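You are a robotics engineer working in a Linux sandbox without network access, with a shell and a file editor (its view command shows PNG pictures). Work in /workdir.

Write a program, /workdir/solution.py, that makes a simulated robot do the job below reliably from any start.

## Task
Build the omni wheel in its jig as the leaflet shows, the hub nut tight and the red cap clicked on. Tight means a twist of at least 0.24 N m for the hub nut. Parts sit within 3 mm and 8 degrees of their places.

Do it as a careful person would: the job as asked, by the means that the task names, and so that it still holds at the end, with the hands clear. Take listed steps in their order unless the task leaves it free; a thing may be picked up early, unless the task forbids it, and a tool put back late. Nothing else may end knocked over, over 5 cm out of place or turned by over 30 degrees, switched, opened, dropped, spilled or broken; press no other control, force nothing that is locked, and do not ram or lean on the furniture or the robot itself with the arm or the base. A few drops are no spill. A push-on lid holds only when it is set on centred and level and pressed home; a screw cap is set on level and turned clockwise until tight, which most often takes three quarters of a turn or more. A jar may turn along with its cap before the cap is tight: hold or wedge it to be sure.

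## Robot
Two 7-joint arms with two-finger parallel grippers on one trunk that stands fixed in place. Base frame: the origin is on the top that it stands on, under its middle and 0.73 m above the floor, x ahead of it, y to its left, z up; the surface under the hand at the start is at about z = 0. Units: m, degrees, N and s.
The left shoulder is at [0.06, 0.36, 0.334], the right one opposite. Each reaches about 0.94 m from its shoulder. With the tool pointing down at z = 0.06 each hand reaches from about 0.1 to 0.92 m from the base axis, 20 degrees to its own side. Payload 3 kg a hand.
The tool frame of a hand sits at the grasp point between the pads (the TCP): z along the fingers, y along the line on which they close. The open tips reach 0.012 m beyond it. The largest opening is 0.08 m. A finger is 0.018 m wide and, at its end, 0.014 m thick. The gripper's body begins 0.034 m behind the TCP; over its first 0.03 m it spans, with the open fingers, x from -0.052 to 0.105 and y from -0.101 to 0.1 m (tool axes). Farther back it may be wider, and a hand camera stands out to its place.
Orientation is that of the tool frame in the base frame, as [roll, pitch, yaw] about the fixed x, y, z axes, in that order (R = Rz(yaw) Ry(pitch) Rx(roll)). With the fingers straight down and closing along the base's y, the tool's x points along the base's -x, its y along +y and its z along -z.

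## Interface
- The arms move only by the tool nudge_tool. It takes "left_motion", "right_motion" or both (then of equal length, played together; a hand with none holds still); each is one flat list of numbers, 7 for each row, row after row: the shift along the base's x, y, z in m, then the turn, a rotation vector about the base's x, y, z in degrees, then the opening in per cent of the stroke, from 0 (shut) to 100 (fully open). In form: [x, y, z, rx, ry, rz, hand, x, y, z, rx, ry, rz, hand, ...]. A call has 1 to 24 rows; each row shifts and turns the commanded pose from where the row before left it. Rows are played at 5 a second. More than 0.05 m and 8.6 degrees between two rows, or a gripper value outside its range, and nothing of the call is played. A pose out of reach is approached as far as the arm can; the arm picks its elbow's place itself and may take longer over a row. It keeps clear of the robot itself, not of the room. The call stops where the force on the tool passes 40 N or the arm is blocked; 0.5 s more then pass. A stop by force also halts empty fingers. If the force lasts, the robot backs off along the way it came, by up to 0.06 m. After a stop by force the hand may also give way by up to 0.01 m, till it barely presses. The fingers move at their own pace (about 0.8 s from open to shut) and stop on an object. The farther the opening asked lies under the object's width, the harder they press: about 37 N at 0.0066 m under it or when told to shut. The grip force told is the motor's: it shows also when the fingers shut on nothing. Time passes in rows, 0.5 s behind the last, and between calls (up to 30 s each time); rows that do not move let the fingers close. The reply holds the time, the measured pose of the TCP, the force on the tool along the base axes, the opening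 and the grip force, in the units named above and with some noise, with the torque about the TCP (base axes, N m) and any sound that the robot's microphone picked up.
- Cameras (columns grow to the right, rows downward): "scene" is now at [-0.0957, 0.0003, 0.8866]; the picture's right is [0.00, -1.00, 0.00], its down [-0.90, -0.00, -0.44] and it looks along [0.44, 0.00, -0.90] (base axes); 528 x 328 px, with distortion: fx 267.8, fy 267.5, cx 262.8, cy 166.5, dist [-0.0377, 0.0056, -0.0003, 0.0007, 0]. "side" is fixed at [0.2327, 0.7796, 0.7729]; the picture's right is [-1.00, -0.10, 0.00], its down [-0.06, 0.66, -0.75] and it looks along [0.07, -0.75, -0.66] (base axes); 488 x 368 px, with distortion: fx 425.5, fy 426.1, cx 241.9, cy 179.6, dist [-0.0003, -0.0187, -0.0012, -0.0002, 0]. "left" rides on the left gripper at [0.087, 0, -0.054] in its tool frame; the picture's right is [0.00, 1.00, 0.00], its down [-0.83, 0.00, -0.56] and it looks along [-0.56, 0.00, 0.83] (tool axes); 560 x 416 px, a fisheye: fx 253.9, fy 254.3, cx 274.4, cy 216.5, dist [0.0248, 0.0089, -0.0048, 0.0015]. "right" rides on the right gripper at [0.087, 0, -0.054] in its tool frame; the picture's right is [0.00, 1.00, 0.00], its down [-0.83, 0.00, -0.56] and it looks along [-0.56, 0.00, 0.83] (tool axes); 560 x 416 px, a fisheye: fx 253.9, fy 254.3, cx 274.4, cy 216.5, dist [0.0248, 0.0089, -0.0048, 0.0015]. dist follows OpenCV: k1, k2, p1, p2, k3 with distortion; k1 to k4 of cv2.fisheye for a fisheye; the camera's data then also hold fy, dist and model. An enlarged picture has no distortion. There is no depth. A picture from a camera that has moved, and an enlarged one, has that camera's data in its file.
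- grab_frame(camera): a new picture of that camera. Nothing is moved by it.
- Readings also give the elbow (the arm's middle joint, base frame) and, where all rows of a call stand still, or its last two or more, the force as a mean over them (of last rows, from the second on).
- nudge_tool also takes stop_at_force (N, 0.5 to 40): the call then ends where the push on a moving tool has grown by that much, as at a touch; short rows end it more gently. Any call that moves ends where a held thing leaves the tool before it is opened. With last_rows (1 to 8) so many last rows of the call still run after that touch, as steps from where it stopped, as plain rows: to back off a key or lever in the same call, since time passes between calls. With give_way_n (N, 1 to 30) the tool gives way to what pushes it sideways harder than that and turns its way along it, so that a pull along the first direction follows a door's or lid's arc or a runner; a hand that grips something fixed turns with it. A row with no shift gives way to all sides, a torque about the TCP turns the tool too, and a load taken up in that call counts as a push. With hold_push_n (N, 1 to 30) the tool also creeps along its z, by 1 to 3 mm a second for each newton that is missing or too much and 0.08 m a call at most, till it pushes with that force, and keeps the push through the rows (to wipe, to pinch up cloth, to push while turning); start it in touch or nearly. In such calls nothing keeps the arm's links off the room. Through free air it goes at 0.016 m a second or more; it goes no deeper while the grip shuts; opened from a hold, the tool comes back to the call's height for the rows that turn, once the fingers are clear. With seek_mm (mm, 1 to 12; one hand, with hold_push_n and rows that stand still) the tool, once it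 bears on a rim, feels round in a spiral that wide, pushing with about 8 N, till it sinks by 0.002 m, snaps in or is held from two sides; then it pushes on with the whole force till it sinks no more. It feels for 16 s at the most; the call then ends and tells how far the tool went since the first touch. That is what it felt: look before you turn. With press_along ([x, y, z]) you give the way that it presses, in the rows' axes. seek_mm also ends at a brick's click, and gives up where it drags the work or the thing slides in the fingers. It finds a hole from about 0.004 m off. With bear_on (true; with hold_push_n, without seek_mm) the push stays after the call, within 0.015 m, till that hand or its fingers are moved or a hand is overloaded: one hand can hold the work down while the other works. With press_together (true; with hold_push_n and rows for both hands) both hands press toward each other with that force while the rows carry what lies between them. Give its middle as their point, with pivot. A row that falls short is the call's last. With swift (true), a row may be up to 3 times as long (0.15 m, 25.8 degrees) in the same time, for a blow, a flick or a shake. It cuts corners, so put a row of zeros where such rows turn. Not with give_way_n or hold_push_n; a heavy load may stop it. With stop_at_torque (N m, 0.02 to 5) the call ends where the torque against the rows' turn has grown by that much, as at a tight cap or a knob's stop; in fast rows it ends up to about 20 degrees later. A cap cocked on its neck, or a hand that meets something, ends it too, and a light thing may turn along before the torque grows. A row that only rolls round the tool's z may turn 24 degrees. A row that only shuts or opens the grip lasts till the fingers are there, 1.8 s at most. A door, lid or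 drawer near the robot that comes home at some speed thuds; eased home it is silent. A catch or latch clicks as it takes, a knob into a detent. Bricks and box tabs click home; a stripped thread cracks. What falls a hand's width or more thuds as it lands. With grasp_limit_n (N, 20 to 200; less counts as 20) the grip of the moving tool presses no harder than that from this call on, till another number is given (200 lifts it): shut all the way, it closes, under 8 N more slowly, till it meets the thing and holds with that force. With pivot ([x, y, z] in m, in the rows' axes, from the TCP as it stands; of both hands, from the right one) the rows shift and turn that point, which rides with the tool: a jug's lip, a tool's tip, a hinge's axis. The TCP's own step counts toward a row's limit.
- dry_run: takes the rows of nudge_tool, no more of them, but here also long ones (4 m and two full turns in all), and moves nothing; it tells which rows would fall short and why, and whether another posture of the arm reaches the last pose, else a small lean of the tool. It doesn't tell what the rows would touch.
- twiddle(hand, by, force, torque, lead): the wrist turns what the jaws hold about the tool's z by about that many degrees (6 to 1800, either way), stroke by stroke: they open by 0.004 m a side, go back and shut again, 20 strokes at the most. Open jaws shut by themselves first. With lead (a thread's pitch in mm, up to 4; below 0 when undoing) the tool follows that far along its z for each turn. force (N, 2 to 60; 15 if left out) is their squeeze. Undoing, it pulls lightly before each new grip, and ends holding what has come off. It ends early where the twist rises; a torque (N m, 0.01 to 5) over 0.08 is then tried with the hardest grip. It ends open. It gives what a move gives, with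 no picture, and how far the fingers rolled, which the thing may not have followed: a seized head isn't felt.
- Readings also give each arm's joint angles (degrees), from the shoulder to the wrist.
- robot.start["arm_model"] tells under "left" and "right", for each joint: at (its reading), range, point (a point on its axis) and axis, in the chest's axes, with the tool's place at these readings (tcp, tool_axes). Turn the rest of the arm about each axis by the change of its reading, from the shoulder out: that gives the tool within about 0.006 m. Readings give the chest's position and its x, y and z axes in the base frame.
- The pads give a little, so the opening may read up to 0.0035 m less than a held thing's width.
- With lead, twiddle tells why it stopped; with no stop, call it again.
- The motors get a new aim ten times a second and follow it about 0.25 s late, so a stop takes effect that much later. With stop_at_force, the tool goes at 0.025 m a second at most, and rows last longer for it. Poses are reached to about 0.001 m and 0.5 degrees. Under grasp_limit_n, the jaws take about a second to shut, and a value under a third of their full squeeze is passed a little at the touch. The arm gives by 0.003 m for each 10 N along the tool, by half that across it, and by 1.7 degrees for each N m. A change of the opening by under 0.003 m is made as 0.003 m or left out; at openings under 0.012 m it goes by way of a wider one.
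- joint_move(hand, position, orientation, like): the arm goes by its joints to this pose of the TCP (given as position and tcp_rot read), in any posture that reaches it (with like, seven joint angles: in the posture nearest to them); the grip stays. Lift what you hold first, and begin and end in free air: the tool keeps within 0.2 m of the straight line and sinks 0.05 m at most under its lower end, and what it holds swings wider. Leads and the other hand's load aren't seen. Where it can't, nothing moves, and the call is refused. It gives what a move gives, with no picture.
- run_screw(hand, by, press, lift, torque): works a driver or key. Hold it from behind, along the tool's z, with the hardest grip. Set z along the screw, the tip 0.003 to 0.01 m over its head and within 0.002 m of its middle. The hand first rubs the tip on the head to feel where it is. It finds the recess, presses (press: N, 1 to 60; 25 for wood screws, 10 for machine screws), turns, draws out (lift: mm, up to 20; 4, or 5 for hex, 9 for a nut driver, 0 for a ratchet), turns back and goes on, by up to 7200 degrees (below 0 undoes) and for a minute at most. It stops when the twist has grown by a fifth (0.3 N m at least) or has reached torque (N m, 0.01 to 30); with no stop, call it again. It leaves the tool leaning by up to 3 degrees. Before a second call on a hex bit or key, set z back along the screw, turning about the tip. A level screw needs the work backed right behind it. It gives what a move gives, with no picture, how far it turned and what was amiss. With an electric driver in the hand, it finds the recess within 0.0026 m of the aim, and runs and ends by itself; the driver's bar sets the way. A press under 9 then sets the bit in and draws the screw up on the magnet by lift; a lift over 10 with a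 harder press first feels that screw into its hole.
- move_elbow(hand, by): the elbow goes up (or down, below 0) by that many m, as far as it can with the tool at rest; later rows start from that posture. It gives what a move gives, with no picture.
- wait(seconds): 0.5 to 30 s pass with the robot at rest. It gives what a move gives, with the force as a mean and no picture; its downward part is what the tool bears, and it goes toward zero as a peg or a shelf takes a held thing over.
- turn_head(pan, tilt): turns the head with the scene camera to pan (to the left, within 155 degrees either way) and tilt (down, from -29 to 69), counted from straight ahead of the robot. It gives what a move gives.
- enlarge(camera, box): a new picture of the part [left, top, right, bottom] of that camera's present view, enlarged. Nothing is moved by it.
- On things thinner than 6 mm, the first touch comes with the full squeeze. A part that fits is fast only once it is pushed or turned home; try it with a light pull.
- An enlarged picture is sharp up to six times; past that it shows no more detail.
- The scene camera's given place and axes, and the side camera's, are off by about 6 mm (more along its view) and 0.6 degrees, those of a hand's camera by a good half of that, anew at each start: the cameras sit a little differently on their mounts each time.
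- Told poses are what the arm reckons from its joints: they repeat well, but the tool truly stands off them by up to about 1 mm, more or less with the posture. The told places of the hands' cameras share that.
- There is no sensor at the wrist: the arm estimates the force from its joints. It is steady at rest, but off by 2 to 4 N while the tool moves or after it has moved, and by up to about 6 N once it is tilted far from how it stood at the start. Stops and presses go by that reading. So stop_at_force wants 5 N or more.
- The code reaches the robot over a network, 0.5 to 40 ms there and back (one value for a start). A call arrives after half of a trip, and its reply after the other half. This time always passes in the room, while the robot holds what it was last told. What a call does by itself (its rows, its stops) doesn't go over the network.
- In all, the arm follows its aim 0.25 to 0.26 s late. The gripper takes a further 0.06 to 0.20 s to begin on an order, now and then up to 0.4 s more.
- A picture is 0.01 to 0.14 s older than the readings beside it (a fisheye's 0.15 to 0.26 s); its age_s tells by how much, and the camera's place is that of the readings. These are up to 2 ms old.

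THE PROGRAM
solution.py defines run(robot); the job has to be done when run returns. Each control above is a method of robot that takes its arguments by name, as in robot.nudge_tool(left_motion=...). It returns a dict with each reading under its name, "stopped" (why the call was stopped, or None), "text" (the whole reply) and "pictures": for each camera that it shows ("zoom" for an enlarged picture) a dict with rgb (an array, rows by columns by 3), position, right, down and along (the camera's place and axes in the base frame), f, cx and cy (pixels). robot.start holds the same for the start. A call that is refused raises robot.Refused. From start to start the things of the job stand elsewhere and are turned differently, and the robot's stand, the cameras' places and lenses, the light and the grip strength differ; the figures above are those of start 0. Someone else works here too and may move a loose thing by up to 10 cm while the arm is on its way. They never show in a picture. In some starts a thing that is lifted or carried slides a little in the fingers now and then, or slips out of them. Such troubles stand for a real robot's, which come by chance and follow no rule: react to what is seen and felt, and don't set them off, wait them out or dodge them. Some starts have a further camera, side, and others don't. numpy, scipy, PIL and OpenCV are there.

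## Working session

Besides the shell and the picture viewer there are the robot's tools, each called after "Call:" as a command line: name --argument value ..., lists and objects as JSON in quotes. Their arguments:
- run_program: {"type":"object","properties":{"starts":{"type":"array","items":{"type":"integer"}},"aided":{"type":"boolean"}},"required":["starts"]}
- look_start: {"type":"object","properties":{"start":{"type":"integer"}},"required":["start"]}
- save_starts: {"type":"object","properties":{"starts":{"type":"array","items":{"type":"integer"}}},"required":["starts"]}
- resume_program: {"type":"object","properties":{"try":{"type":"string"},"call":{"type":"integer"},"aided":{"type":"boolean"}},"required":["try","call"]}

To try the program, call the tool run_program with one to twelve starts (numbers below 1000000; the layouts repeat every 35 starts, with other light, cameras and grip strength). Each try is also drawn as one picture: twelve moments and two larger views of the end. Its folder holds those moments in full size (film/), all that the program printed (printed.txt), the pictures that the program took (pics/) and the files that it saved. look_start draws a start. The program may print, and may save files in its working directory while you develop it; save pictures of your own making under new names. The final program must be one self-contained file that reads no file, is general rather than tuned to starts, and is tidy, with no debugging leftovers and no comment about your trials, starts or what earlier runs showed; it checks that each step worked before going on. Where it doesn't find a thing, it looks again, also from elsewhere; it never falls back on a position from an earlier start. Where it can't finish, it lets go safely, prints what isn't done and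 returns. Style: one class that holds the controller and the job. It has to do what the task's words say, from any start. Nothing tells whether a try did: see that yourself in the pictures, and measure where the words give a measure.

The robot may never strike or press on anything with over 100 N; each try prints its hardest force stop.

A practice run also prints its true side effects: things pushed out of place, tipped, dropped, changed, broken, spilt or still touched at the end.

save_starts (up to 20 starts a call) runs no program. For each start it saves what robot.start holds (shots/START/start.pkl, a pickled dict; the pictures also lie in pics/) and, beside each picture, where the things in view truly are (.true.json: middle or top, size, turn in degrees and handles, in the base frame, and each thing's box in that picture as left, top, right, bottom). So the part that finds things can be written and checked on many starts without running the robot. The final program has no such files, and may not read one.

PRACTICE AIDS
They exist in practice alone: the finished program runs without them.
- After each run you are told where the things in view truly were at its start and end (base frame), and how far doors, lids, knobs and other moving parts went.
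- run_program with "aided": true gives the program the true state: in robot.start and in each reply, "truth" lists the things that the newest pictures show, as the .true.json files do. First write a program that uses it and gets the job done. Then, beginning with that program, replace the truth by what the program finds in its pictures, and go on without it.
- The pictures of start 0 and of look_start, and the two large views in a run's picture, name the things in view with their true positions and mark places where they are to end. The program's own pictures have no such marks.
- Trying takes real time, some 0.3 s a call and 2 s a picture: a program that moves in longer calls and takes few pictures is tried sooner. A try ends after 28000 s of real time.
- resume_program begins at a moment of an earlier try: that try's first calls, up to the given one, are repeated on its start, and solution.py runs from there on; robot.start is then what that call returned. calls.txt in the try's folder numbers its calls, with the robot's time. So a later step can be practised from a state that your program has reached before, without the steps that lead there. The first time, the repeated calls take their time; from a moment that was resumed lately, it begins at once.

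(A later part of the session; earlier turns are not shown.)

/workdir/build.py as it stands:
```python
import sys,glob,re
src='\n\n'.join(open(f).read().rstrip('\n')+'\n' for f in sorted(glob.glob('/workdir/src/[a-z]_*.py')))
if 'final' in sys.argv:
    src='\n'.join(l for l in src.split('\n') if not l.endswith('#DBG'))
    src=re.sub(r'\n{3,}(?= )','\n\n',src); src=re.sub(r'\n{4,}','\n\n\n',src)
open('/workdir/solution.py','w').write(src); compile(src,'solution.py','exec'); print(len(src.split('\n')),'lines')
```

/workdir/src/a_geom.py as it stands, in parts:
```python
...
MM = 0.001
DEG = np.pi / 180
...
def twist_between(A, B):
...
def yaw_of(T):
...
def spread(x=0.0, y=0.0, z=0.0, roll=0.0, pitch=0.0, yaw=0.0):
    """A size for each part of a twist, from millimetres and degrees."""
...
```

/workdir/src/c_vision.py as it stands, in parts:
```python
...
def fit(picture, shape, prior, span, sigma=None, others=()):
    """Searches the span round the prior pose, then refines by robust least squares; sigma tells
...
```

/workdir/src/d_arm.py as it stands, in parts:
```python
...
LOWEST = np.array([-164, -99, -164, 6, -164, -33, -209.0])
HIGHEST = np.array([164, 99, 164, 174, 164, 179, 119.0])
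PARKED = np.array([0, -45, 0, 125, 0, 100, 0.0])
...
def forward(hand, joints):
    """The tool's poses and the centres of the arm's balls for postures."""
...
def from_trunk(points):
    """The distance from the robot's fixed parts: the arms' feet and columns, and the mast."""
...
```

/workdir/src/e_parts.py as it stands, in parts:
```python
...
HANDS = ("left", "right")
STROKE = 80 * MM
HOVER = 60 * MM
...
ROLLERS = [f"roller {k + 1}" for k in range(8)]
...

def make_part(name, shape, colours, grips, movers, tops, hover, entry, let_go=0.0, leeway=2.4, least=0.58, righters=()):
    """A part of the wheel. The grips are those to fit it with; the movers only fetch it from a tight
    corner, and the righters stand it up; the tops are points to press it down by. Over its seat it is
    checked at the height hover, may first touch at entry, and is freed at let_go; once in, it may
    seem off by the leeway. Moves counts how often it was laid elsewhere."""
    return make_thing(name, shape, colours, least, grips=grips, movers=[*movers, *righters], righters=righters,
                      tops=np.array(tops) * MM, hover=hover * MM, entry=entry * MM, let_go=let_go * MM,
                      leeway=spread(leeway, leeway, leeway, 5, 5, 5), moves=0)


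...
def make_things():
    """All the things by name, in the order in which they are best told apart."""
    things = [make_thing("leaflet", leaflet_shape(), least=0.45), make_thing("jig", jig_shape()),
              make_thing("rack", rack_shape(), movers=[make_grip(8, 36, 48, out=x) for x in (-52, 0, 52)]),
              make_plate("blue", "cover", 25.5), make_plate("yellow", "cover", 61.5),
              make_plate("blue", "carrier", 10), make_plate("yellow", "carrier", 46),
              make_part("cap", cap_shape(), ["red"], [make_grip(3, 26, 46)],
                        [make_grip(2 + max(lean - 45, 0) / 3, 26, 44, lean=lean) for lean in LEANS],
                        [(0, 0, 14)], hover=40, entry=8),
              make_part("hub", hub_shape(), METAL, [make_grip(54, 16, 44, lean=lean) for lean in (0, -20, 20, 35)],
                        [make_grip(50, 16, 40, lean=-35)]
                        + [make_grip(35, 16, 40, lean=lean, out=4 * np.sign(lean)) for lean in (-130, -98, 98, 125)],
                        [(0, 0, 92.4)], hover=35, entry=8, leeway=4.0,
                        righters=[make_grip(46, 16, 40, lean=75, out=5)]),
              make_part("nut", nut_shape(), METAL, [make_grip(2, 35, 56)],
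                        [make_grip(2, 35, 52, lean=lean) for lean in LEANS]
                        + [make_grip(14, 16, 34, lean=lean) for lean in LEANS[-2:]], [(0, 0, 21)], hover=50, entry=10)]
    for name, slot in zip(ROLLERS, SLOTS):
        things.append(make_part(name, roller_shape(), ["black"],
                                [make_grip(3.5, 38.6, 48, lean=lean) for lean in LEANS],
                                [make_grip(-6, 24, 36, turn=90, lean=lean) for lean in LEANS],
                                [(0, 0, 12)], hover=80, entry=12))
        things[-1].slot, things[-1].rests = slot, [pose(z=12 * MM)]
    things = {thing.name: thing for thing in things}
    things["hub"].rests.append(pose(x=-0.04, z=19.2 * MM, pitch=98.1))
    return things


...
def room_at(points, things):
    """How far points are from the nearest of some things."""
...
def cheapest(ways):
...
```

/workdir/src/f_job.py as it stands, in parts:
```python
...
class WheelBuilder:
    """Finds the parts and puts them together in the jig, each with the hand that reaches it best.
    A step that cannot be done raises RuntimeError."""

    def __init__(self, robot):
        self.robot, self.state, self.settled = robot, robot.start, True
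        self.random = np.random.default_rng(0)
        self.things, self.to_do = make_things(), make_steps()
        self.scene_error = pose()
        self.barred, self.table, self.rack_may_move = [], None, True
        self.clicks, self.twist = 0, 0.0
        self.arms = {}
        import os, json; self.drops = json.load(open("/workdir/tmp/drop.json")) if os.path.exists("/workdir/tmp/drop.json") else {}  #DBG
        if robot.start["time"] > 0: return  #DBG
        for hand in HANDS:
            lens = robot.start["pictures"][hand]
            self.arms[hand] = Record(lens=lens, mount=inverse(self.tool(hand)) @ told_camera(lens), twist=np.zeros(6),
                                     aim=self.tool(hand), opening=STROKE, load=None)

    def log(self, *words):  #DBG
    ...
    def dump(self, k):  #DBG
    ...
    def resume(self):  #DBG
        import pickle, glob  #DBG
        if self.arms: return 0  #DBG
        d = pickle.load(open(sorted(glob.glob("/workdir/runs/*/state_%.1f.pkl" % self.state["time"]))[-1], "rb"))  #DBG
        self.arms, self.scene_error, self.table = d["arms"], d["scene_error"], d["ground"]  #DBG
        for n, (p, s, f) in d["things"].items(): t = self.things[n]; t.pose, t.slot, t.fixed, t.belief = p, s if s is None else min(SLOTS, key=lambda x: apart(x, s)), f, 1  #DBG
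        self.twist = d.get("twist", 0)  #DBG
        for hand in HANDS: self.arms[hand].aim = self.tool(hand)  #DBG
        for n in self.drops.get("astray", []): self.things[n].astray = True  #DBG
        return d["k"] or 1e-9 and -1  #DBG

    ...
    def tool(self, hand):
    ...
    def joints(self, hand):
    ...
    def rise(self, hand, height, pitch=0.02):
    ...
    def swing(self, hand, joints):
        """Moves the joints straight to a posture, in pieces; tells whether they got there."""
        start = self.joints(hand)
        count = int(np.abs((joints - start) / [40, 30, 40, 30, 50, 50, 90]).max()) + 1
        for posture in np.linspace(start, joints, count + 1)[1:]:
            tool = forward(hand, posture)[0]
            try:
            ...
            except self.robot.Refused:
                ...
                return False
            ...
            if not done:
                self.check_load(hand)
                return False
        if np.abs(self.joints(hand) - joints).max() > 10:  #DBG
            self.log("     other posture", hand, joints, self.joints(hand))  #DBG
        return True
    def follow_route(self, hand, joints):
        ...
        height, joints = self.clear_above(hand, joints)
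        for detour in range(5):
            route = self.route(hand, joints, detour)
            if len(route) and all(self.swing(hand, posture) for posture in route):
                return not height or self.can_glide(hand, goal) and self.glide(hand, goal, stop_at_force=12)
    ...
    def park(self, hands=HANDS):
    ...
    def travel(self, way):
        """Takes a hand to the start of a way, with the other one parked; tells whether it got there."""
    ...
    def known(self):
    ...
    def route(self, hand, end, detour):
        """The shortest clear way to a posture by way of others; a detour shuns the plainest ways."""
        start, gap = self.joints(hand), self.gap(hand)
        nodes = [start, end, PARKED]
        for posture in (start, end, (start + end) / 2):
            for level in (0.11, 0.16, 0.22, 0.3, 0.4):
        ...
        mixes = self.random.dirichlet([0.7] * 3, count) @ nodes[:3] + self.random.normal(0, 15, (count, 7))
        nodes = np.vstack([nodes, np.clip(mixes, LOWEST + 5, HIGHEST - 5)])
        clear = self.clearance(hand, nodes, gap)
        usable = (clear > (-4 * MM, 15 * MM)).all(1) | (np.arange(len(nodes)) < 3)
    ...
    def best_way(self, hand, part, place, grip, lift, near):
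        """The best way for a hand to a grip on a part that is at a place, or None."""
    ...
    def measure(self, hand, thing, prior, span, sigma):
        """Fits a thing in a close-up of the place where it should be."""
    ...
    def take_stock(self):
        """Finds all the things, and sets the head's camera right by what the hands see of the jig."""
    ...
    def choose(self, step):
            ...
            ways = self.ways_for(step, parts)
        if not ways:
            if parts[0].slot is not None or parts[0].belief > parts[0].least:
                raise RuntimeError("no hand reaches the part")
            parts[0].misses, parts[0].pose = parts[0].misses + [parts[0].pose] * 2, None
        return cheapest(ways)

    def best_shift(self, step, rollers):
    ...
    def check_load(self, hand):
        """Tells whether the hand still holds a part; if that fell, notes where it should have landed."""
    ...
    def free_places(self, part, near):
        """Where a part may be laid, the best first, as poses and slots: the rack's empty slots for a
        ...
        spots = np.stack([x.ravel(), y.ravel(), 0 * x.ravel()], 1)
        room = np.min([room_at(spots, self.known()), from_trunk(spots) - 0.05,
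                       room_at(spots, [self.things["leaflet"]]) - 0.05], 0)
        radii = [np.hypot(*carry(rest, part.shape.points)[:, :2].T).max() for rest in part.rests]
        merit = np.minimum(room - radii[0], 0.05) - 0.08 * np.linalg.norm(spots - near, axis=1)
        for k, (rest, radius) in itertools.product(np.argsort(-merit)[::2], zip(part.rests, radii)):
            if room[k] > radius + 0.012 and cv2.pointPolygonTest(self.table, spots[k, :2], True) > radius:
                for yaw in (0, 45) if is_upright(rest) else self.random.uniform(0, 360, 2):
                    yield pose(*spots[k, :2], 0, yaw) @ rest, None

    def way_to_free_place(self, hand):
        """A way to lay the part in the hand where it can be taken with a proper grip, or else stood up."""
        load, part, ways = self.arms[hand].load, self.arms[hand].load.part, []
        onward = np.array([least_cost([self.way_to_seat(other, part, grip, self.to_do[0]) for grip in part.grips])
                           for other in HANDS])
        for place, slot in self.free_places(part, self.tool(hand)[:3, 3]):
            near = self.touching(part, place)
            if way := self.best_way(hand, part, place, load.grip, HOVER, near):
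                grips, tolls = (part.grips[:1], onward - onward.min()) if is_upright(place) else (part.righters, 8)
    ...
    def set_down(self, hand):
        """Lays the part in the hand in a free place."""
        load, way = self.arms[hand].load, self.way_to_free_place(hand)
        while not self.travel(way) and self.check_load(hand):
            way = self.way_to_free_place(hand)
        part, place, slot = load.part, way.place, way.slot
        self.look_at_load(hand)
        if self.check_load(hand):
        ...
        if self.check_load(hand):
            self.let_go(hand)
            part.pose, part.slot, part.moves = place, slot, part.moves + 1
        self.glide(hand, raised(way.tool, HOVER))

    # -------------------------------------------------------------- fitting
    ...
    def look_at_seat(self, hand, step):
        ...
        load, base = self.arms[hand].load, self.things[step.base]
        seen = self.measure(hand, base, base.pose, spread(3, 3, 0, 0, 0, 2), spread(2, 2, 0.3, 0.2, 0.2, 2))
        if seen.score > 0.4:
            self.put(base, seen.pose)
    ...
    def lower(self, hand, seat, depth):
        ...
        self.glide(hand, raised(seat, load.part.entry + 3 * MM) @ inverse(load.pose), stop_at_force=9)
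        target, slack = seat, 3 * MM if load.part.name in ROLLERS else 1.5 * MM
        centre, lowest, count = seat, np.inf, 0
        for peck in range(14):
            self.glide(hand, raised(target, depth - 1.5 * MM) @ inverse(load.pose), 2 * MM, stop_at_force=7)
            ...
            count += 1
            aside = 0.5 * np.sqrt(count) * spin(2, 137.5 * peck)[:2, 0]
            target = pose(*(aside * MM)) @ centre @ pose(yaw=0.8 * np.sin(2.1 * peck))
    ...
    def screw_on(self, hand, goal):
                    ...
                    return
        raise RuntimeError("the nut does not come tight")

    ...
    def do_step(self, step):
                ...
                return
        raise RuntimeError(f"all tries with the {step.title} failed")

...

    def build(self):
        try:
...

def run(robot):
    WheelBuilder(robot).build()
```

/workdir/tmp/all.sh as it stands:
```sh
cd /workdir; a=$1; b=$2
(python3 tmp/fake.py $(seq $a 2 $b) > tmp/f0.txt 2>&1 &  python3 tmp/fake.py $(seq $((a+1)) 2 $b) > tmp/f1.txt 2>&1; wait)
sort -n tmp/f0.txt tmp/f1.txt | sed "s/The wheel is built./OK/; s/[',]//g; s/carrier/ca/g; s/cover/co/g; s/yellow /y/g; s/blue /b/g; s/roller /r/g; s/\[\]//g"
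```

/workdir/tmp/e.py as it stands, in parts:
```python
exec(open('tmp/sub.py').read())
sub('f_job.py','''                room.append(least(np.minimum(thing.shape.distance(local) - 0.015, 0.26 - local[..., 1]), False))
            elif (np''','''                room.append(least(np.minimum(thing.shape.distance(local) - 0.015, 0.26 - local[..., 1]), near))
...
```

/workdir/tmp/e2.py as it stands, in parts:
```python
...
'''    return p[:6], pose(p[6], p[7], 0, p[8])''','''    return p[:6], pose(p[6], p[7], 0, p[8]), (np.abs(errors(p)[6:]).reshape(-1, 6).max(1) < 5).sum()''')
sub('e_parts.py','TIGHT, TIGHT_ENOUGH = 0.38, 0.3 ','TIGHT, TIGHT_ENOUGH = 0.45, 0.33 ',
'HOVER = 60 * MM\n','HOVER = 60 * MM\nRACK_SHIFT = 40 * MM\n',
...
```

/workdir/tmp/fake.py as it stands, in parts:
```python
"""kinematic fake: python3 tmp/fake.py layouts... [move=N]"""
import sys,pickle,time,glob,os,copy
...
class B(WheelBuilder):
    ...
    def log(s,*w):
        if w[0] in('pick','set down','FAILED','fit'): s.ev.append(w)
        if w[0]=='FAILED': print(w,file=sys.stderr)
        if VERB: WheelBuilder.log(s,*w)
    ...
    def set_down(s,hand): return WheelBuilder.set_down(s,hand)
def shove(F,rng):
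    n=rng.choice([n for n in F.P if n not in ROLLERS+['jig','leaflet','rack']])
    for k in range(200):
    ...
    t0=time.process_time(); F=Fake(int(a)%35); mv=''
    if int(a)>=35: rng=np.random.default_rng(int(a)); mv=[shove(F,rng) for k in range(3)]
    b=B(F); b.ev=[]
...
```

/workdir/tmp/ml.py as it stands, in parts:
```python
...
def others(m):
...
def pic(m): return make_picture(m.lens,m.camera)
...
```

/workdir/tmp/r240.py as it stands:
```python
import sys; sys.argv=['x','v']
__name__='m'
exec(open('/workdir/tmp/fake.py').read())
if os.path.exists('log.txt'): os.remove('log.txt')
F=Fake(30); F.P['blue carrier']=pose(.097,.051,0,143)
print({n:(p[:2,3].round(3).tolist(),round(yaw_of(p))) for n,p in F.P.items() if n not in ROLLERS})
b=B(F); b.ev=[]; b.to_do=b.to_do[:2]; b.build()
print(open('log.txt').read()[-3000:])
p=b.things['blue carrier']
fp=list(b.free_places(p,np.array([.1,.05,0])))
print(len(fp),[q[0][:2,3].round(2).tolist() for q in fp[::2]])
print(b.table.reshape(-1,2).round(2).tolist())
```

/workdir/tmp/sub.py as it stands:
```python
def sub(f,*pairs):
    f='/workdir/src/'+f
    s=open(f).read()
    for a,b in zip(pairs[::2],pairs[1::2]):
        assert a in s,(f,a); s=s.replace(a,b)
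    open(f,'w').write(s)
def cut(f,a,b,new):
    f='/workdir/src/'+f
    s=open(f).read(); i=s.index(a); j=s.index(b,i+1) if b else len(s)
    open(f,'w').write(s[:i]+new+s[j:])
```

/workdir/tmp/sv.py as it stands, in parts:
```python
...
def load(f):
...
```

View /workdir/tmp/a.png

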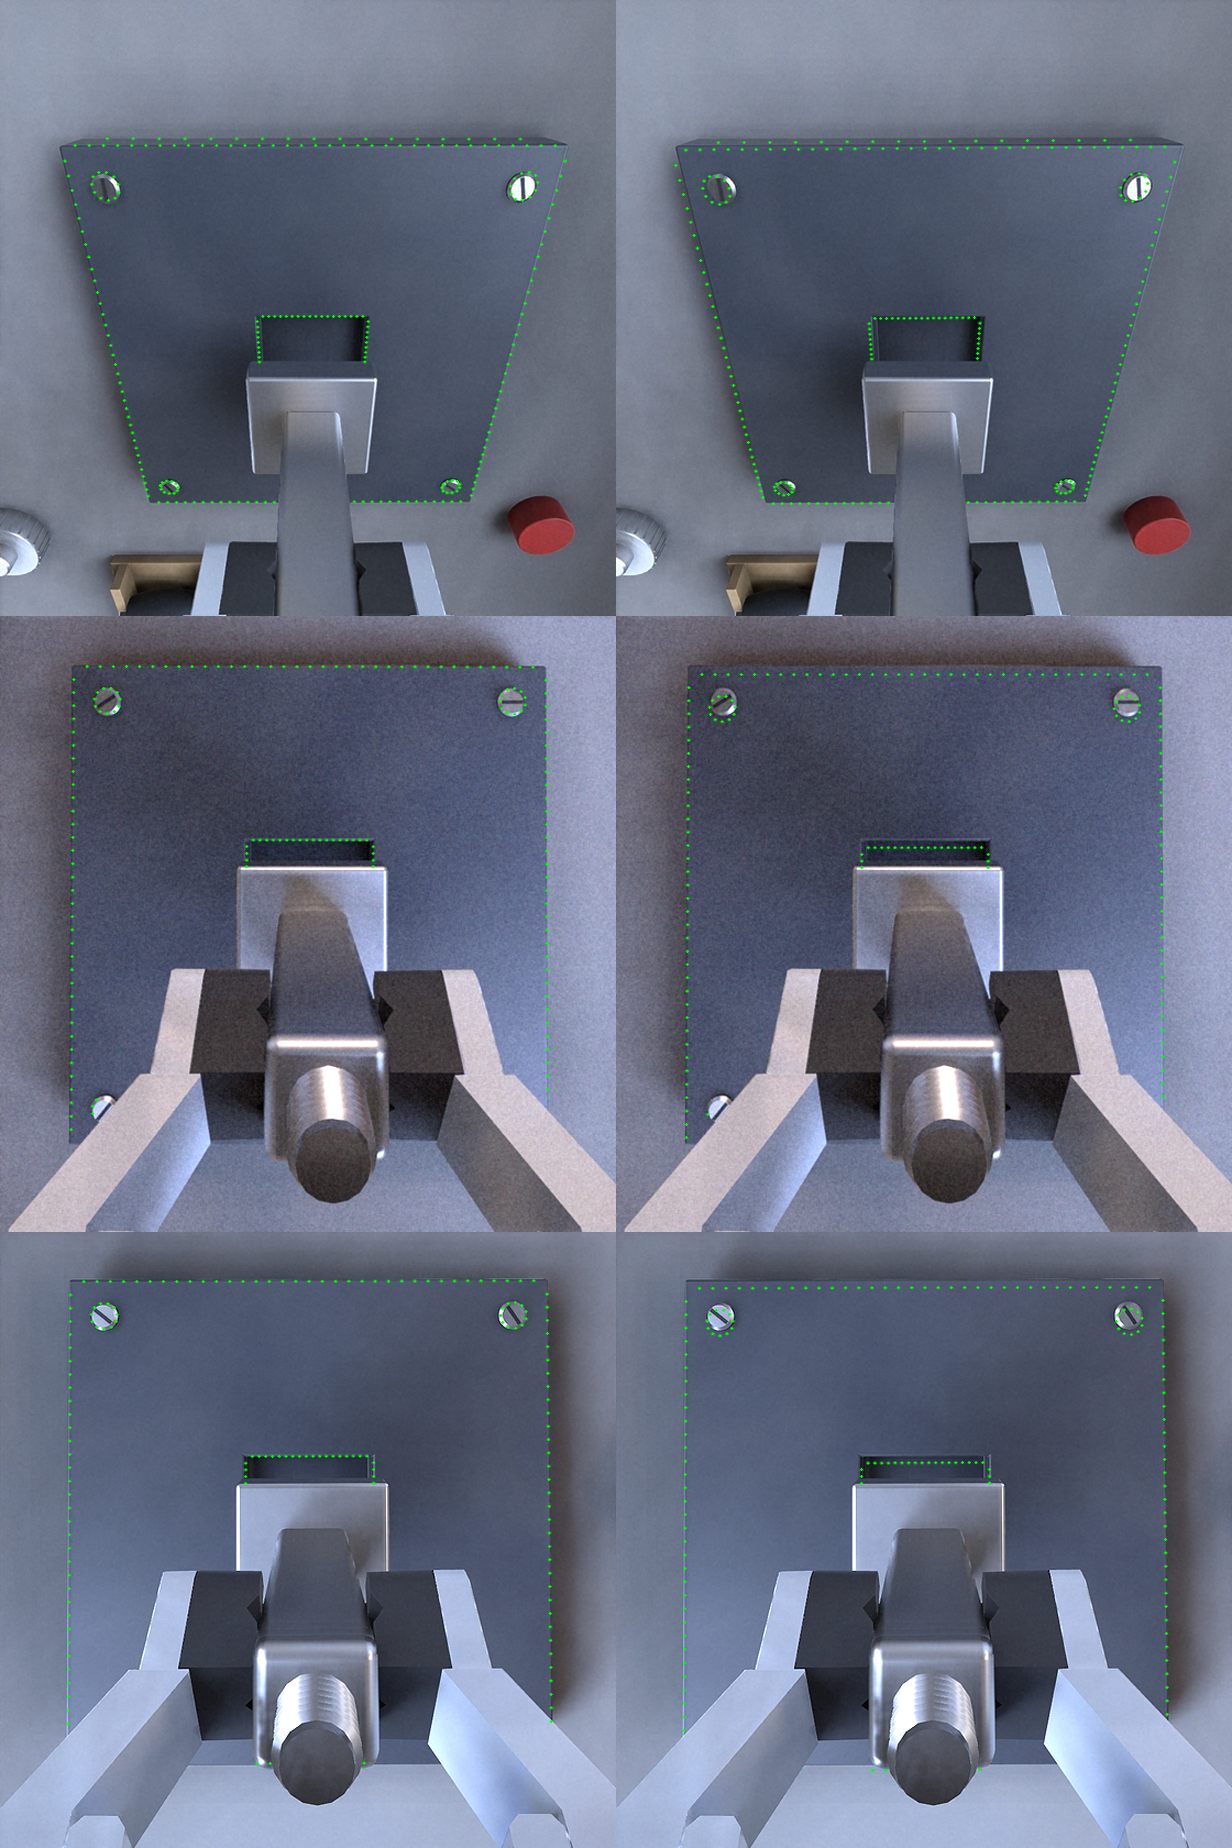

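```bash
cd /workdir && cat > tmp/hb.py <<'EOF'
exec(open('/workdir/tmp/ml.py').read())
R=[]
for r in sorted(glob.glob('/workdir/runs/0[23]*')):
    r=r.split('/')[-1]
    if int(r[:3])<22: continue
    ld=lambda k: Record(**pickle.load(open(f'/workdir/runs/{r}/m{k:03d}.pkl','rb')))
    for f in sorted(glob.glob(f'/workdir/runs/{r}/v*_jig.jpg')):
        k=int(f.split('/')[-1][1:4]); j=ld(k)
        if not j.load: continue
        m=ld(k-1); n=0
        for i in range(k+1,k+40):
            try: e=ld(i)
            except Exception: e=None; break
            if not e.load or e.name!='hub': break
            n+=1
        if m.name!='hub' or e is None: break
        p=pic(m); O=others(m); sh=TH['hub'].shape
        c=[fit(p,sh,m.prior,0*m.span,spread(3,3,z,1,12,2),O) for z in (3,.3,.1,.03)]
        # where each estimate would have put the foot, against the pose at the end
        def foot(T): return (T[:3,3]-m.prior[:3,3])/MM
        lean=round(np.degrees(np.arccos(-m.tool[2,2])))
        print(r,lean,n,'now',twist_between(m.prior,m.pose)[[0,1,2,4]].__truediv__([MM,MM,MM,DEG]).round(1),'%.2f'%m.score,*['| %s %.2f'%(twist_between(m.prior,s.pose)[[0,2,4]].__truediv__([MM,MM,DEG]).round(1),s.score) for s in c[1:]])
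        break
EOF
OMP_NUM_THREADS=1 timeout 550 python3 tmp/hb.py | sed 's/  */ /g; s/\[ /[/g'
```

```text
023_start24 0 0 now [0.8 0.2 -0.8 -0. ] 0.77 | [0.5 -0.3 -0.6] 0.73 | [0.5 -0.1 -0.8] 0.70 | [0.4 0. -0.9] 0.69
023_start34 0 0 now [0.8 0.4 -0.2 -0.2] 0.80 | [0.8 -0.1 -0.3] 0.80 | [0.7 -0. -0.4] 0.79 | [0.7 0. -0.4] 0.79
023_start75 0 3 now [0.4 0.4 0.3 -0.2] 0.74 | [0.6 0.3 -0.9] 0.71 | [0.7 0. -0.7] 0.70 | [0.7 0. -0.7] 0.71
023_start77 0 1 now [0.2 -0.4 0.7 -0. ] 0.76 | [0.8 0.2 -0.8] 0.69 | [0.8 0. -0.6] 0.68 | [0.8 0. -0.6] 0.68
023_start79 0 0 now [0.8 -0.4 0.2 -0.5] 0.76 | [0.8 0.2 -0.5] 0.75 | [0.8 0.1 -0.3] 0.74 | [0.8 0. -0.2] 0.73
023_start80 0 0 now [0.5 0.4 -0.3 -0.2] 0.75 | [0.4 -0.2 -0.3] 0.74 | [0.4 -0. -0.4] 0.73 | [0.4 0. -0.5] 0.73
023_start83 0 0 now [1.6 0.5 0.5 -0.2] 0.73 | [1.9 -0.1 -0.3] 0.62 | [0.8 0. 0.2] 0.49 | [0.8 -0. 0.2] 0.49
023_start86 0 4 now [-0.9 0. -0.3 0.6] 0.75 | [0.3 -0.3 -0.1] 0.68 | [-0.5 -0. -0. ] 0.63 | [-0.9 -0. 0.2] 0.72
023_start87 35 1 now [0.5 0.1 0.6 -1. ] 0.71 | [-0.2 0. -0.1] 0.58 | [-0.1 0. -0.1] 0.57 | [-0.1 0. -0.1] 0.57
023_start93 0 0 now [0.5 0.3 0.1 -0.1] 0.75 | [0.5 0.1 -0.1] 0.73 | [0.5 0. -0. ] 0.73 | [0.5 0. -0. ] 0.73
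023_start95 20 0 now [1.6 0.6 -0.1 -0.7] 0.74 | [1.6 -0.1 -0.8] 0.74 | [1.6 -0.1 -0.9] 0.73 | [1.5 0. -1.1] 0.71
023_start97 0 2 now [0.4 -0.5 -1.3 -0.3] 0.79 | [-0.4 -0.3 -0.1] 0.70 | [-0.4 -0. -0.3] 0.68 | [-0.5 -0. -0.4] 0.68
024_start105 0 0 now [1. -0.7 -0.3 -0. ] 0.79 | [1. -0.2 -0.2] 0.58 | [0.9 -0. -0.4] 0.57 | [0.9 0. -0.4] 0.57
024_start108 35 0 now [0.7 0.3 -0.2 -0.3] 0.66 | [0.3 -0.1 0. ] 0.58 | [0.2 -0. 0. ] 0.55 | [0.2 0. 0.1] 0.55
024_start109 35 11 now [0.1 1. -0.4 -1.1] 0.58 | [-0.1 0.1 0.3] 0.50 | [-0.1 0. 0.3] 0.49 | [-0.1 0. 0.3] 0.49
024_start111 20 0 now [1.8 -0. -0.4 -0.7] 0.79 | [1.8 -0.4 -0.8] 0.79 | [1.9 -0.2 -1.5] 0.71 | [1.8 0. -2.1] 0.63
024_start117 0 0 now [-0.3 -0.1 0.9 0.3] 0.69 | [0.2 0.3 -0.1] 0.62 | [0.2 0. 0.2] 0.60 | [0.2 0. 0.2] 0.60
024_start131 0 0 now [-0.7 0.1 0.4 -0.2] 0.73 | [-0.6 0.2 0. ] 0.68 | [-0.6 0. 0.1] 0.68 | [-0.6 0. 0.2] 0.67
024_start133 0 1 now [-0.1 -0.1 0.1 0. ] 0.72 | [-0.1 0.1 0.1] 0.72 | [-0.1 0. 0.1] 0.71 | [-0.1 0. 0.1] 0.72
024_start134 0 0 now [0.4 0.1 0.3 -0.2] 0.81 | [0.6 0.2 -0.8] 0.78 | [0.7 0. -0.7] 0.78 | [0.7 0. -0.6] 0.78
024_start136 0 0 now [0.3 0.2 0.3 -0.6] 0.76 | [0.3 0.2 -0.5] 0.75 | [0.3 0.1 -0.3] 0.74 | [0.3 0. -0.3] 0.72
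024_start137 20 0 now [0.3 -0.1 0.5 -0.8] 0.77 | [0.3 0.4 -0.5] 0.72 | [0. 0.1 1.1] 0.71 | [0. 0. 1.3] 0.69
024_start138 0 0 now [0.3 -0.2 0.6 0.6] 0.73 | [1. 0.1 -0.6] 0.70 | [1. 0. -0.5] 0.70 | [1. 0. -0.5] 0.70
025_start107 0 0 now [0. 0.3 -0.6 0.6] 0.72 | [-0.1 -0.3 0.4] 0.69 | [-0.3 -0. 0.2] 0.66 | [-0.3 -0. 0.1] 0.65
026_start107 0 0 now [0.2 0.5 -1.3 0.6] 0.68 | [-0.3 -0.3 0.8] 0.61 | [-0.6 -0. 0.7] 0.58 | [-0.7 0. 0.7] 0.59
027_start105 0 0 now [0. -0.3 0.5 -0.3] 0.78 | [0.1 0.2 0.1] 0.61 | [0.1 0. 0.3] 0.60 | [0.2 0. 0.3] 0.59
027_start107 0 0 now [-1.7 0.2 2. -0.4] 0.70 | [-0.7 0.3 -0.1] 0.61 | [-0.4 0. -0. ] 0.58 | [-0.5 0. 0.1] 0.58
027_start109 20 2 now [0.7 -1.2 -0.9 0.7] 0.70 | [-0.4 -0.4 2. ] 0.50 | [-0.3 -0. 0.8] 0.45 | [-0.3 0. 0.8] 0.46
027_start131 0 0 now [-0.3 -0.4 0.4 -0.5] 0.72 | [-0.2 0.2 -0.2] 0.66 | [-0.2 0. -0. ] 0.65 | [-0.1 0. 0. ] 0.64
027_start133 0 0 now [-0.8 -0.1 1.7 -0. ] 0.69 | [0.1 0.1 -0.1] 0.62 | [0.1 0. -0.1] 0.61 | [0.1 0. -0.1] 0.62
027_start136 0 0 now [0.3 -0.1 -1.2 0.3] 0.74 | [0. -0.3 0.8] 0.56 | [-0.6 -0. 0.7] 0.58 | [-0.6 0. 0.7] 0.58
027_start137 20 0 now [0.3 0.5 -2.8 5.3] 0.81 | [-0.7 -0.1 1.2] 0.70 | [-0.7 -0. 1. ] 0.68 | [-0.7 0. 1. ] 0.68
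028_start105 0 2 now [-0.4 -0.2 -1.5 0.7] 0.68 | [-1.3 0.1 0.4] 0.66 | [-1.2 0. 0.5] 0.66 | [-1.2 0. 0.5] 0.65
028_start131 0 0 now [-0.1 0.1 -0.8 0.2] 0.73 | [-0.6 0. 0.3] 0.58 | [-0.6 0. 0.4] 0.58 | [-0.6 0. 0.4] 0.58
028_start133 0 0 now [-0.2 -1. -0.3 0.3] 0.69 | [-0.3 -0.1 0.2] 0.50 | [-0.3 -0. 0.1] 0.49 | [-0.3 0. 0.1] 0.50
028_start136 0 0 now [-0.3 -0.2 -0.5 0.6] 0.72 | [-0.4 -0.1 0.1] 0.71 | [-0.4 -0. -0. ] 0.71 | [-0.4 -0. -0.1] 0.71
029_start107 0 0 now [-0.4 -0.5 -0.1 0.6] 0.69 | [-0.3 -0.2 0.6] 0.60 | [-0.3 -0. 0.4] 0.59 | [-0.3 0. 0.4] 0.59
029_start117 0 0 now [-0.3 -0.1 0.5 -0.2] 0.64 | [-0.3 0.3 0.1] 0.64 | [-0.3 0.1 0.7] 0.62 | [-0.3 0. 0.8] 0.61
030_start140 0 0 now [-0.4 -0.5 -0.2 -0.3] 0.69 | [0.4 -0.1 0.3] 0.61 | [-0.4 0. 0.6] 0.58 | [-0.5 0. 0.7] 0.59
030_start142 0 0 now [0.3 0.2 -0. 0.2] 0.71 | [0.3 -0. 0.2] 0.70 | [0.3 -0. 0.2] 0.70 | [0.3 -0. 0.2] 0.70
030_start143 20 15 now [1.3 -0.2 3.3 -3.1] 0.64 | [-1.2 0.2 0.9] 0.49 | [-1.1 0. 1. ] 0.48 | [-1.1 0. 1. ] 0.49
030_start146 20 7 now [0.2 -0.8 -0.2 -1. ] 0.78 | [0.2 -0.1 -1. ] 0.76 | [0.2 -0.1 -1.1] 0.75 | [0.2 -0. -1.4] 0.72
030_start148 0 0 now [-0.6 0. -0.6 0.4] 0.74 | [-0.6 -0.3 0.1] 0.73 | [-0.7 -0. -0.2] 0.71 | [-0.7 -0. -0.1] 0.71
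030_start151 20 4 now [2.9 -0.1 2. -2.9] 0.64 | [0.3 0. -0.1] 0.59 | [0.3 -0. -0.1] 0.59 | [0.3 0. -0.1] 0.59
031_start152 0 0 now [0.4 -0.1 -0.6 0.2] 0.60 | [0.3 -0.3 -0.1] 0.59 | [0.2 -0. -0.3] 0.57 | [0.2 -0. -0.4] 0.56
032_start156 0 0 now [-1. 0.1 0.3 -0.2] 0.69 | [-1. 0.2 -0. ] 0.69 | [-0.9 0. 0.1] 0.68 | [-0.9 0. 0.1] 0.68
032_start157 35 15 now [0.8 0.1 -1.2 -1.1] 0.63 | [0.5 0.1 -0.4] 0.57 | [0.5 0. -0.4] 0.57 | [0.5 0. -0.4] 0.57
032_start162 0 5 now [-0.2 -0.6 0.8 -0. ] 0.65 | [0.4 0.1 -0.8] 0.61 | [0.4 0. -0.7] 0.61 | [0.4 0. -0.7] 0.61
032_start164 0 0 now [0.5 -0.1 -0.6 0.2] 0.74 | [0.4 -0.3 -0.1] 0.73 | [0.3 -0. -0.3] 0.70 | [0.3 -0. -0.4] 0.70
032_start170 0 2 now [-0.2 -0.7 0.1 0.2] 0.78 | [-0.2 0. 0.3] 0.63 | [-0.2 0. 0.3] 0.63 | [-0.2 0. 0.3] 0.63
032_start174 0 1 now [0.8 0.1 0.2 -0.1] 0.74 | [1. 0.3 -1. ] 0.70 | [1.1 0. -0.8] 0.69 | [1.1 0. -0.8] 0.69
032_start177 0 0 now [0.7 0. -0.4 0.5] 0.72 | [0.8 -0.1 -0.8] 0.71 | [0.8 -0. -0.9] 0.71 | [0.8 0. -0.9] 0.70
032_start178 20 15 now [1.6 -0.3 1.9 -3.2] 0.68 | [-1.2 0.2 0.8] 0.56 | [-1.2 0. 0.9] 0.55 | [-1.2 0. 0.9] 0.55
032_start179 35 2 now [0.3 1.2 0.6 -1. ] 0.61 | [0.5 -0. -0.2] 0.46 | [0.4 0. -0.3] 0.46 | [0.4 0. -0.3] 0.46
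032_start181 20 2 now [1.3 -0.8 0.4 -1.1] 0.71 | [1.3 0.3 -0.9] 0.68 | [1.2 0.2 -0.4] 0.65 | [1.1 0. 0.2] 0.61
032_start183 0 0 now [-0.3 -0.2 -0.7 0.8] 0.75 | [-0.4 -0.3 0.4] 0.72 | [-0.5 -0. 0.1] 0.71 | [-0.5 -0. 0.2] 0.72
032_start187 0 8 now [0. 0.5 -0.2 0.1] 0.76 | [-0. -0.2 0. ] 0.75 | [-0. -0. -0.1] 0.75 | [-0.1 -0. -0.1] 0.74
034_start214 35 5 now [1.1 0.3 1. -0.9] 0.60 | [-0.4 -0. 0.4] 0.56 | [-0.5 0. 0.4] 0.56 | [-0.5 0. 0.4] 0.56
034_start240 0 0 now [0.6 -0.3 0.8 -1. ] 0.74 | [0.8 0.4 -0.7] 0.72 | [0.9 0. -0.4] 0.68 | [0.9 0. -0.3] 0.68
```

```bash
cd /workdir && cat > tmp/e1.py <<'EOF'
exec(open('tmp/sub.py').read())
sub('f_job.py',
'''    A step that cannot be done raises RuntimeError."""''',
'''    A setback raises RuntimeError and is tried anew; TimeoutError tells that all tries are used up."""''',
'''aim=self.tool(hand), opening=STROKE, load=None)''',
'''aim=self.tool(hand), opening=STROKE, load=None, trail=[])''',
'''        for hand in HANDS: self.arms[hand].aim = self.tool(hand)  #DBG''',
'''        for hand in HANDS: self.arms[hand].aim = self.tool(hand); self.arms[hand].trail = getattr(self.arms[hand], "trail", [])  #DBG''',
'''                self.check_load(hand)
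                return False
        if np.abs''','''                self.check_load(hand)
                return False
        self.arms[hand].trail.append(start)
        if np.abs''',
'''        for detour in range(5):
            route = self.route(hand, joints, detour)
''','''        for attempt in range(9):
            route = self.route(hand, joints, min(attempt, 4))
''',
'''        """The shortest clear way to a posture by way of others; a detour shuns the plainest ways."""
        start, gap = self.joints(hand), self.gap(hand)
        nodes = [start, end, PARKED]
''','''        """The shortest clear way to a posture by way of others, among them those that the arm came by.
        A detour shuns the plainest ways."""
        start, gap = self.joints(hand), self.gap(hand)
        nodes = [start, end, PARKED] + self.arms[hand].trail[-4:] * bool(detour)
''',
'''        nodes = np.vstack([nodes, np.clip(mixes, LOWEST + 5, HIGHEST - 5)])
''','''        mixes = np.clip(mixes, LOWEST + 5, HIGHEST - 5)
        x, y, z = forward(hand, mixes)[0][:, :3, 3].T
        nodes = np.vstack([nodes, mixes[(x < 0.68) & ((np.abs(y) < 0.5) | (z > 0.35))]])
''',
# choose
'''        if not ways:
            if parts[0].slot is not None or parts[0].belief > parts[0].least:
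                raise RuntimeError("no hand reaches the part")
            parts[0].misses, parts[0].pose = parts[0].misses + [parts[0].pose] * 2, None
        return cheapest(ways)
''','''        for way in sorted(ways, key=lambda way: way.cost):
            if way.is_final or self.way_to_free_place(way.hand, way.part, way.grip):
                return way
        if parts[0].slot is not None or parts[0].belief > parts[0].least:
            raise RuntimeError(f"no hand reaches the {parts[0].name}")
        parts[0].misses, parts[0].pose = parts[0].misses + [parts[0].pose] * 2, None
        return None
''',
# free places
'''        room = np.min([room_at(spots, self.known()), from_trunk(spots) - 0.05,
                       room_at(spots, [self.things["leaflet"]]) - 0.05], 0)
''','''        room = room_at(spots, [thing for thing in self.known() if thing is not part])
        elbow_room = np.minimum(from_trunk(spots), room_at(spots, [self.things["leaflet"]]))
''',
'''        merit = np.minimum(room - radii[0], 0.05) - 0.08 * np.linalg.norm(spots - near, axis=1)
        for k, (rest, radius) in itertools.product(np.argsort(-merit)[::2], zip(part.rests, radii)):
            if room[k] > radius + 0.012 and cv2.pointPolygonTest(self.table, spots[k, :2], True) > radius:
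''','''        merit = np.minimum(room, elbow_room - 0.05).clip(max=radii[0] + 0.05)
        order = np.argsort(0.08 * np.linalg.norm(spots - near, axis=1) - merit)
        for k, (rest, radius) in itertools.product(np.r_[order[::2], order[1::2]], zip(part.rests, radii)):
            if min(room[k], elbow_room[k]) - 0.008 > radius < cv2.pointPolygonTest(self.table, spots[k, :2], True):
''',
'''    def way_to_free_place(self, hand):
        """A way to lay the part in the hand where it can be taken with a proper grip, or else stood up."""
        load, part, ways = self.arms[hand].load, self.arms[hand].load.part, []
''','''    def way_to_free_place(self, hand, part, held_by):
        """A way to lay a part where it can be taken with a proper grip, or else stood up; None if there is none."""
        ways, origin = [], self.tool(hand) if part.pose is None else part.pose
''',
'''self.free_places(part, self.tool(hand)[:3, 3]):''','''self.free_places(part, origin[:3, 3]):''',
'''self.best_way(hand, part, place, load.grip, HOVER, near):''','''self.best_way(hand, part, place, held_by, HOVER, near):''',
'''        if not ways:
            raise RuntimeError(f"there is no free place for the {part.name}")
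        self.log("set down", load.part.name, cheapest(ways).place, cheapest(ways).joints, cheapest(ways).cost)  #DBG
''','''        if ways and part.pose is None: self.log("set down", part.name, cheapest(ways).place, cheapest(ways).joints, cheapest(ways).cost)  #DBG
''',
'''        load, way = self.arms[hand].load, self.way_to_free_place(hand)
        while not self.travel(way) and self.check_load(hand):
            way = self.way_to_free_place(hand)
        part, place, slot = load.part, way.place, way.slot
''','''        load, part = self.arms[hand].load, self.arms[hand].load.part
        while (way := self.way_to_free_place(hand, part, load.grip)) and not self.travel(way):
            if not self.check_load(hand):
                return
        if way is None:
            raise RuntimeError(f"there is no free place for the {part.name}")
        place, slot = way.place, way.slot
''',
# seat
'''        seen = self.measure(hand, base, base.pose, spread(3, 3, 0, 0, 0, 2), spread(2, 2, 0.3, 0.2, 0.2, 2))
''','''        turn = 0 if base.name == "hub" else 2
        seen = self.measure(hand, base, base.pose, spread(3, 3, 0, 0, 0, turn), spread(2, 2, 0.3, 0.2, 0.2, turn))
''',
'''        target, slack = seat, 3 * MM if load.part.name in ROLLERS else 1.5 * MM
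        centre, lowest, count = seat, np.inf, 0
''','''        target, centre, lowest, count, slack = seat, seat, np.inf, 0, load.part.slack
''',
'''aside = 0.5 * np.sqrt(count)''','''aside = 0.6 * np.sqrt(count)''',
'''raise RuntimeError("the nut does not come tight")''','''raise TimeoutError("the nut does not come tight")''',
'''raise RuntimeError(f"all tries with''','''raise TimeoutError(f"all tries with''',
'''                self.let_go(hand)
                self.rise(hand, HOVER)
        self.park()
''','''                self.arms[hand].load.part.astray = True
                self.let_go(hand)
                self.rise(hand, HOVER)
        self.park()
''')
cut('f_job.py','    def build(self):','def run(robot)','''    def go_on(self):
        """Goes on with the job from where it stands."""
        first = self.resume()  #DBG
        if first: self.to_do = self.to_do[max(first, 0):]  #DBG
        if self.table is None:
            self.take_stock()
        while self.to_do:
            self.dump(15 - len(self.to_do))  #DBG
            if 15 - len(self.to_do) >= self.drops.get("until", 99): break  #DBG
            self.do_step(self.to_do[0])
            del self.to_do[0]

    def trouble_with(self, action):
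        """Runs an action; prints and returns the trouble that ends it, if any does."""
        try:
            action()
        except (RuntimeError, TimeoutError, ValueError, self.robot.Refused) as trouble:
            import traceback; self.log("FAILED", trouble, traceback.format_exc())  #DBG
            print(f"Setback: {trouble}.")
            return trouble
        return None

    def build(self):
        """Does the job; after a setback, the hands withdraw and start afresh."""
        for _ in range(4):
            troubles = [self.trouble_with(self.go_on), self.trouble_with(self.withdraw)]
            if not any(troubles) or isinstance(troubles[0], TimeoutError):
                break
            self.barred = []
        if self.to_do:
            print(f"Not done: {', '.join(step.title for step in self.to_do)}.")
        else:
            print(f"The wheel is built; the nut bore a twist of {self.twist:.2f} N m.")


''')
sub('e_parts.py',
'''def make_part(name, shape, colours, grips, movers, tops, hover, entry, let_go=0.0, leeway=2.4, least=0.58, righters=()):''',
'''def make_part(name, shape, colours, grips, movers, tops, hover, entry,
              let_go=0.0, slack=1.5, leeway=2.4, least=0.58, righters=()):''',
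'''    checked at the height hover, may first touch at entry, and is freed at let_go; once in, it may
    seem off by the leeway. Moves counts how often it was laid elsewhere."""''',
'''    checked at the height hover, may first touch at entry, and is freed at let_go or at most the slack
    over that; once in, it may seem off by the leeway. Moves counts how often it was laid elsewhere."""''',
'''                      leeway=spread(leeway''','''                      slack=slack * MM, leeway=spread(leeway''',
'''hover=35, entry=8, leeway=4.0,''','''hover=35, entry=8, slack=4.0, leeway=4.0,''',
'''hover=80, entry=12))''','''hover=80, entry=12, slack=3.0))''')
EOF
python3 tmp/e1.py && python3 build.py && sed -i 's/^print(b.table.*//; s/^print(len(fp).*/print(len(fp))/' tmp/r240.py && OMP_NUM_THREADS=1 timeout 500 python3 tmp/r240.py 2>&1 | cut -c1-300
```

```text
1764 lines
{'hub': ([0.363, -0.063], 94), 'nut': ([0.174, 0.133], 96), 'cap': ([0.322, -0.35], -117), 'leaflet': ([0.567, -0.014], -98), 'blue carrier': ([0.097, 0.051], 143), 'yellow carrier': ([0.282, 0.474], 130), 'blue cover': ([0.296, 0.242], 115), 'yellow cover': ([0.467, 0.378], 123), 'rack': ([0.244, -
The wheel is built; the nut bore a twist of 0.00 N m.
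  20.4 calibrated left [0 0 0 0 0 0] (271.2 43.7 0.0 | 0.0 0.0 -0.5)
  41.1 calibrated right [0 0 0 0 0 0] (271.2 43.7 0.0 | 0.0 0.0 -0.5)
  41.1 STEP hub
  41.1 pick hub right (363.0 -63.0 66.0 | 180.0 0.0 -176.0) [49.6 2.9 -5 151.9 0.6 25.2 40] 0.90
  46.6    gap 15.00 0.00
  49.0 fit hub right (271.2 43.7 74.0 | 180.0 0.0 179.5) [62.4 9.6 0 146 -0 24.4 62.9] 0.22
  53.8    peck 0 height -1.50 err [-0 -0] [0 0 0]
  55.6 STEP blue carrier
  55.6 pick blue carrier right (90.2 99.3 14.0 | -180.0 -0.0 -82.0) [37.4 23.3 42.9 142.2 -38.9 25.4 16] 6.71
  55.6      via right (205.6 184.2 286.9 | -175.5 15.5 -111.1)
  62.3    gap 40.00 0.00
  64.7 set down blue carrier (300.0 360.0 0.0 | 0.0 0.0 45.0) [68.1 61.7 -0 59.9 0 58.5 68.1] 1.70
  66.2      via right (328.6 255.2 248.9 | 171.8 -22.7 -158.7)
  77.9 pick blue carrier right (300.0 360.0 15.0 | -180.0 0.0 -135.0) [71.6 57 0 68.3 -0 54.7 26.6] 1.62
  83.0    gap 57.00 0.00
  85.4 fit blue carrier right (271.2 43.7 69.5 | -180.0 -0.0 179.5) [62.4 1.8 0 145.8 -0 32.4 62.9] 1.32
  96.0    peck 0 height 35.00 err [0 0] [0 0 0]

70
```

```bash
cd /workdir && python3 - <<'EOF'
s=open('tmp/fake.py').read()
s=s.replace("def shove(F,rng):\n    n=rng.choice([n for n in F.P if n not in ROLLERS+['jig','leaflet','rack']])","def shove(F,rng,n=None):\n    n=n or rng.choice([n for n in F.P if n not in ROLLERS+['jig','leaflet','rack']])")
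s=s.replace("    if int(a)>=35: rng","    if int(a)>=350: rng=np.random.default_rng(int(a)); mv=[shove(F,rng,n) for n in list(F.P) if n not in ROLLERS+['jig','leaflet','rack']]; mv=''\n    elif int(a)>=35: rng")
s=s.replace("if w[0]=='FAILED': print(w,file=sys.stderr)","if w[0]=='FAILED': print('   FAILED',w[1],{n:(p[:2,3].round(3).tolist(),round(yaw_of(p))) for n,p in s.robot.P.items() if n in str(w[1])},file=sys.stderr)")
open('tmp/fake.py','w').write(s)
EOF
export OMP_NUM_THREADS=1; bash tmp/all.sh 350 454 > tmp/all1.txt 2>&1; grep -c OK tmp/all1.txt; grep -v "OK" tmp/all1.txt | cut -c1-260
```

```text
Still running in the background as job /tmp/bash_jobs.1000/f5d0efb650b8 (pid 10621).
```

```bash
cd /workdir && cat /tmp/bash_jobs.1000/f5d0efb650b8/stdout | cut -c1-250 | head -50; grep -o "cpu[0-9]*" tmp/all1.txt | sed s/cpu// | sort -n | tail -5
```

```text
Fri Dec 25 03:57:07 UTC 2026
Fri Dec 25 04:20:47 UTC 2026
103
   FAILED no hand reaches the cap {cap: ([0.517 0.021] 76)}
   FAILED no hand reaches the cap {cap: ([0.517 0.021] 76)}
   FAILED no hand reaches the cap {cap: ([0.517 0.021] 76)}
   FAILED no hand reaches the cap {cap: ([0.517 0.021] 76)}
   FAILED no hand reaches the nut {nut: ([0.459 0.002] -177)}
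   FAILED no hand reaches the nut {nut: ([0.459 0.002] -177)}
   FAILED no hand reaches the nut {nut: ([0.459 0.002] -177)}
   FAILED no hand reaches the nut {nut: ([0.459 0.002] -177)}
Setback  [(p bca l 7.7) (s bca  0.7) (p yca l 7.7) (s yca  0.8) (p yco l 6.0)] 
Setback  [(p yca r 7.1) (s yca  0.5)] 
Setback: no hand reaches the cap.
Setback: no hand reaches the nut.
418 326s cpu45 Setback: no hand reaches the nut.
431 376s cpu40 Setback: no hand reaches the cap.
40
40
43
45
60
```

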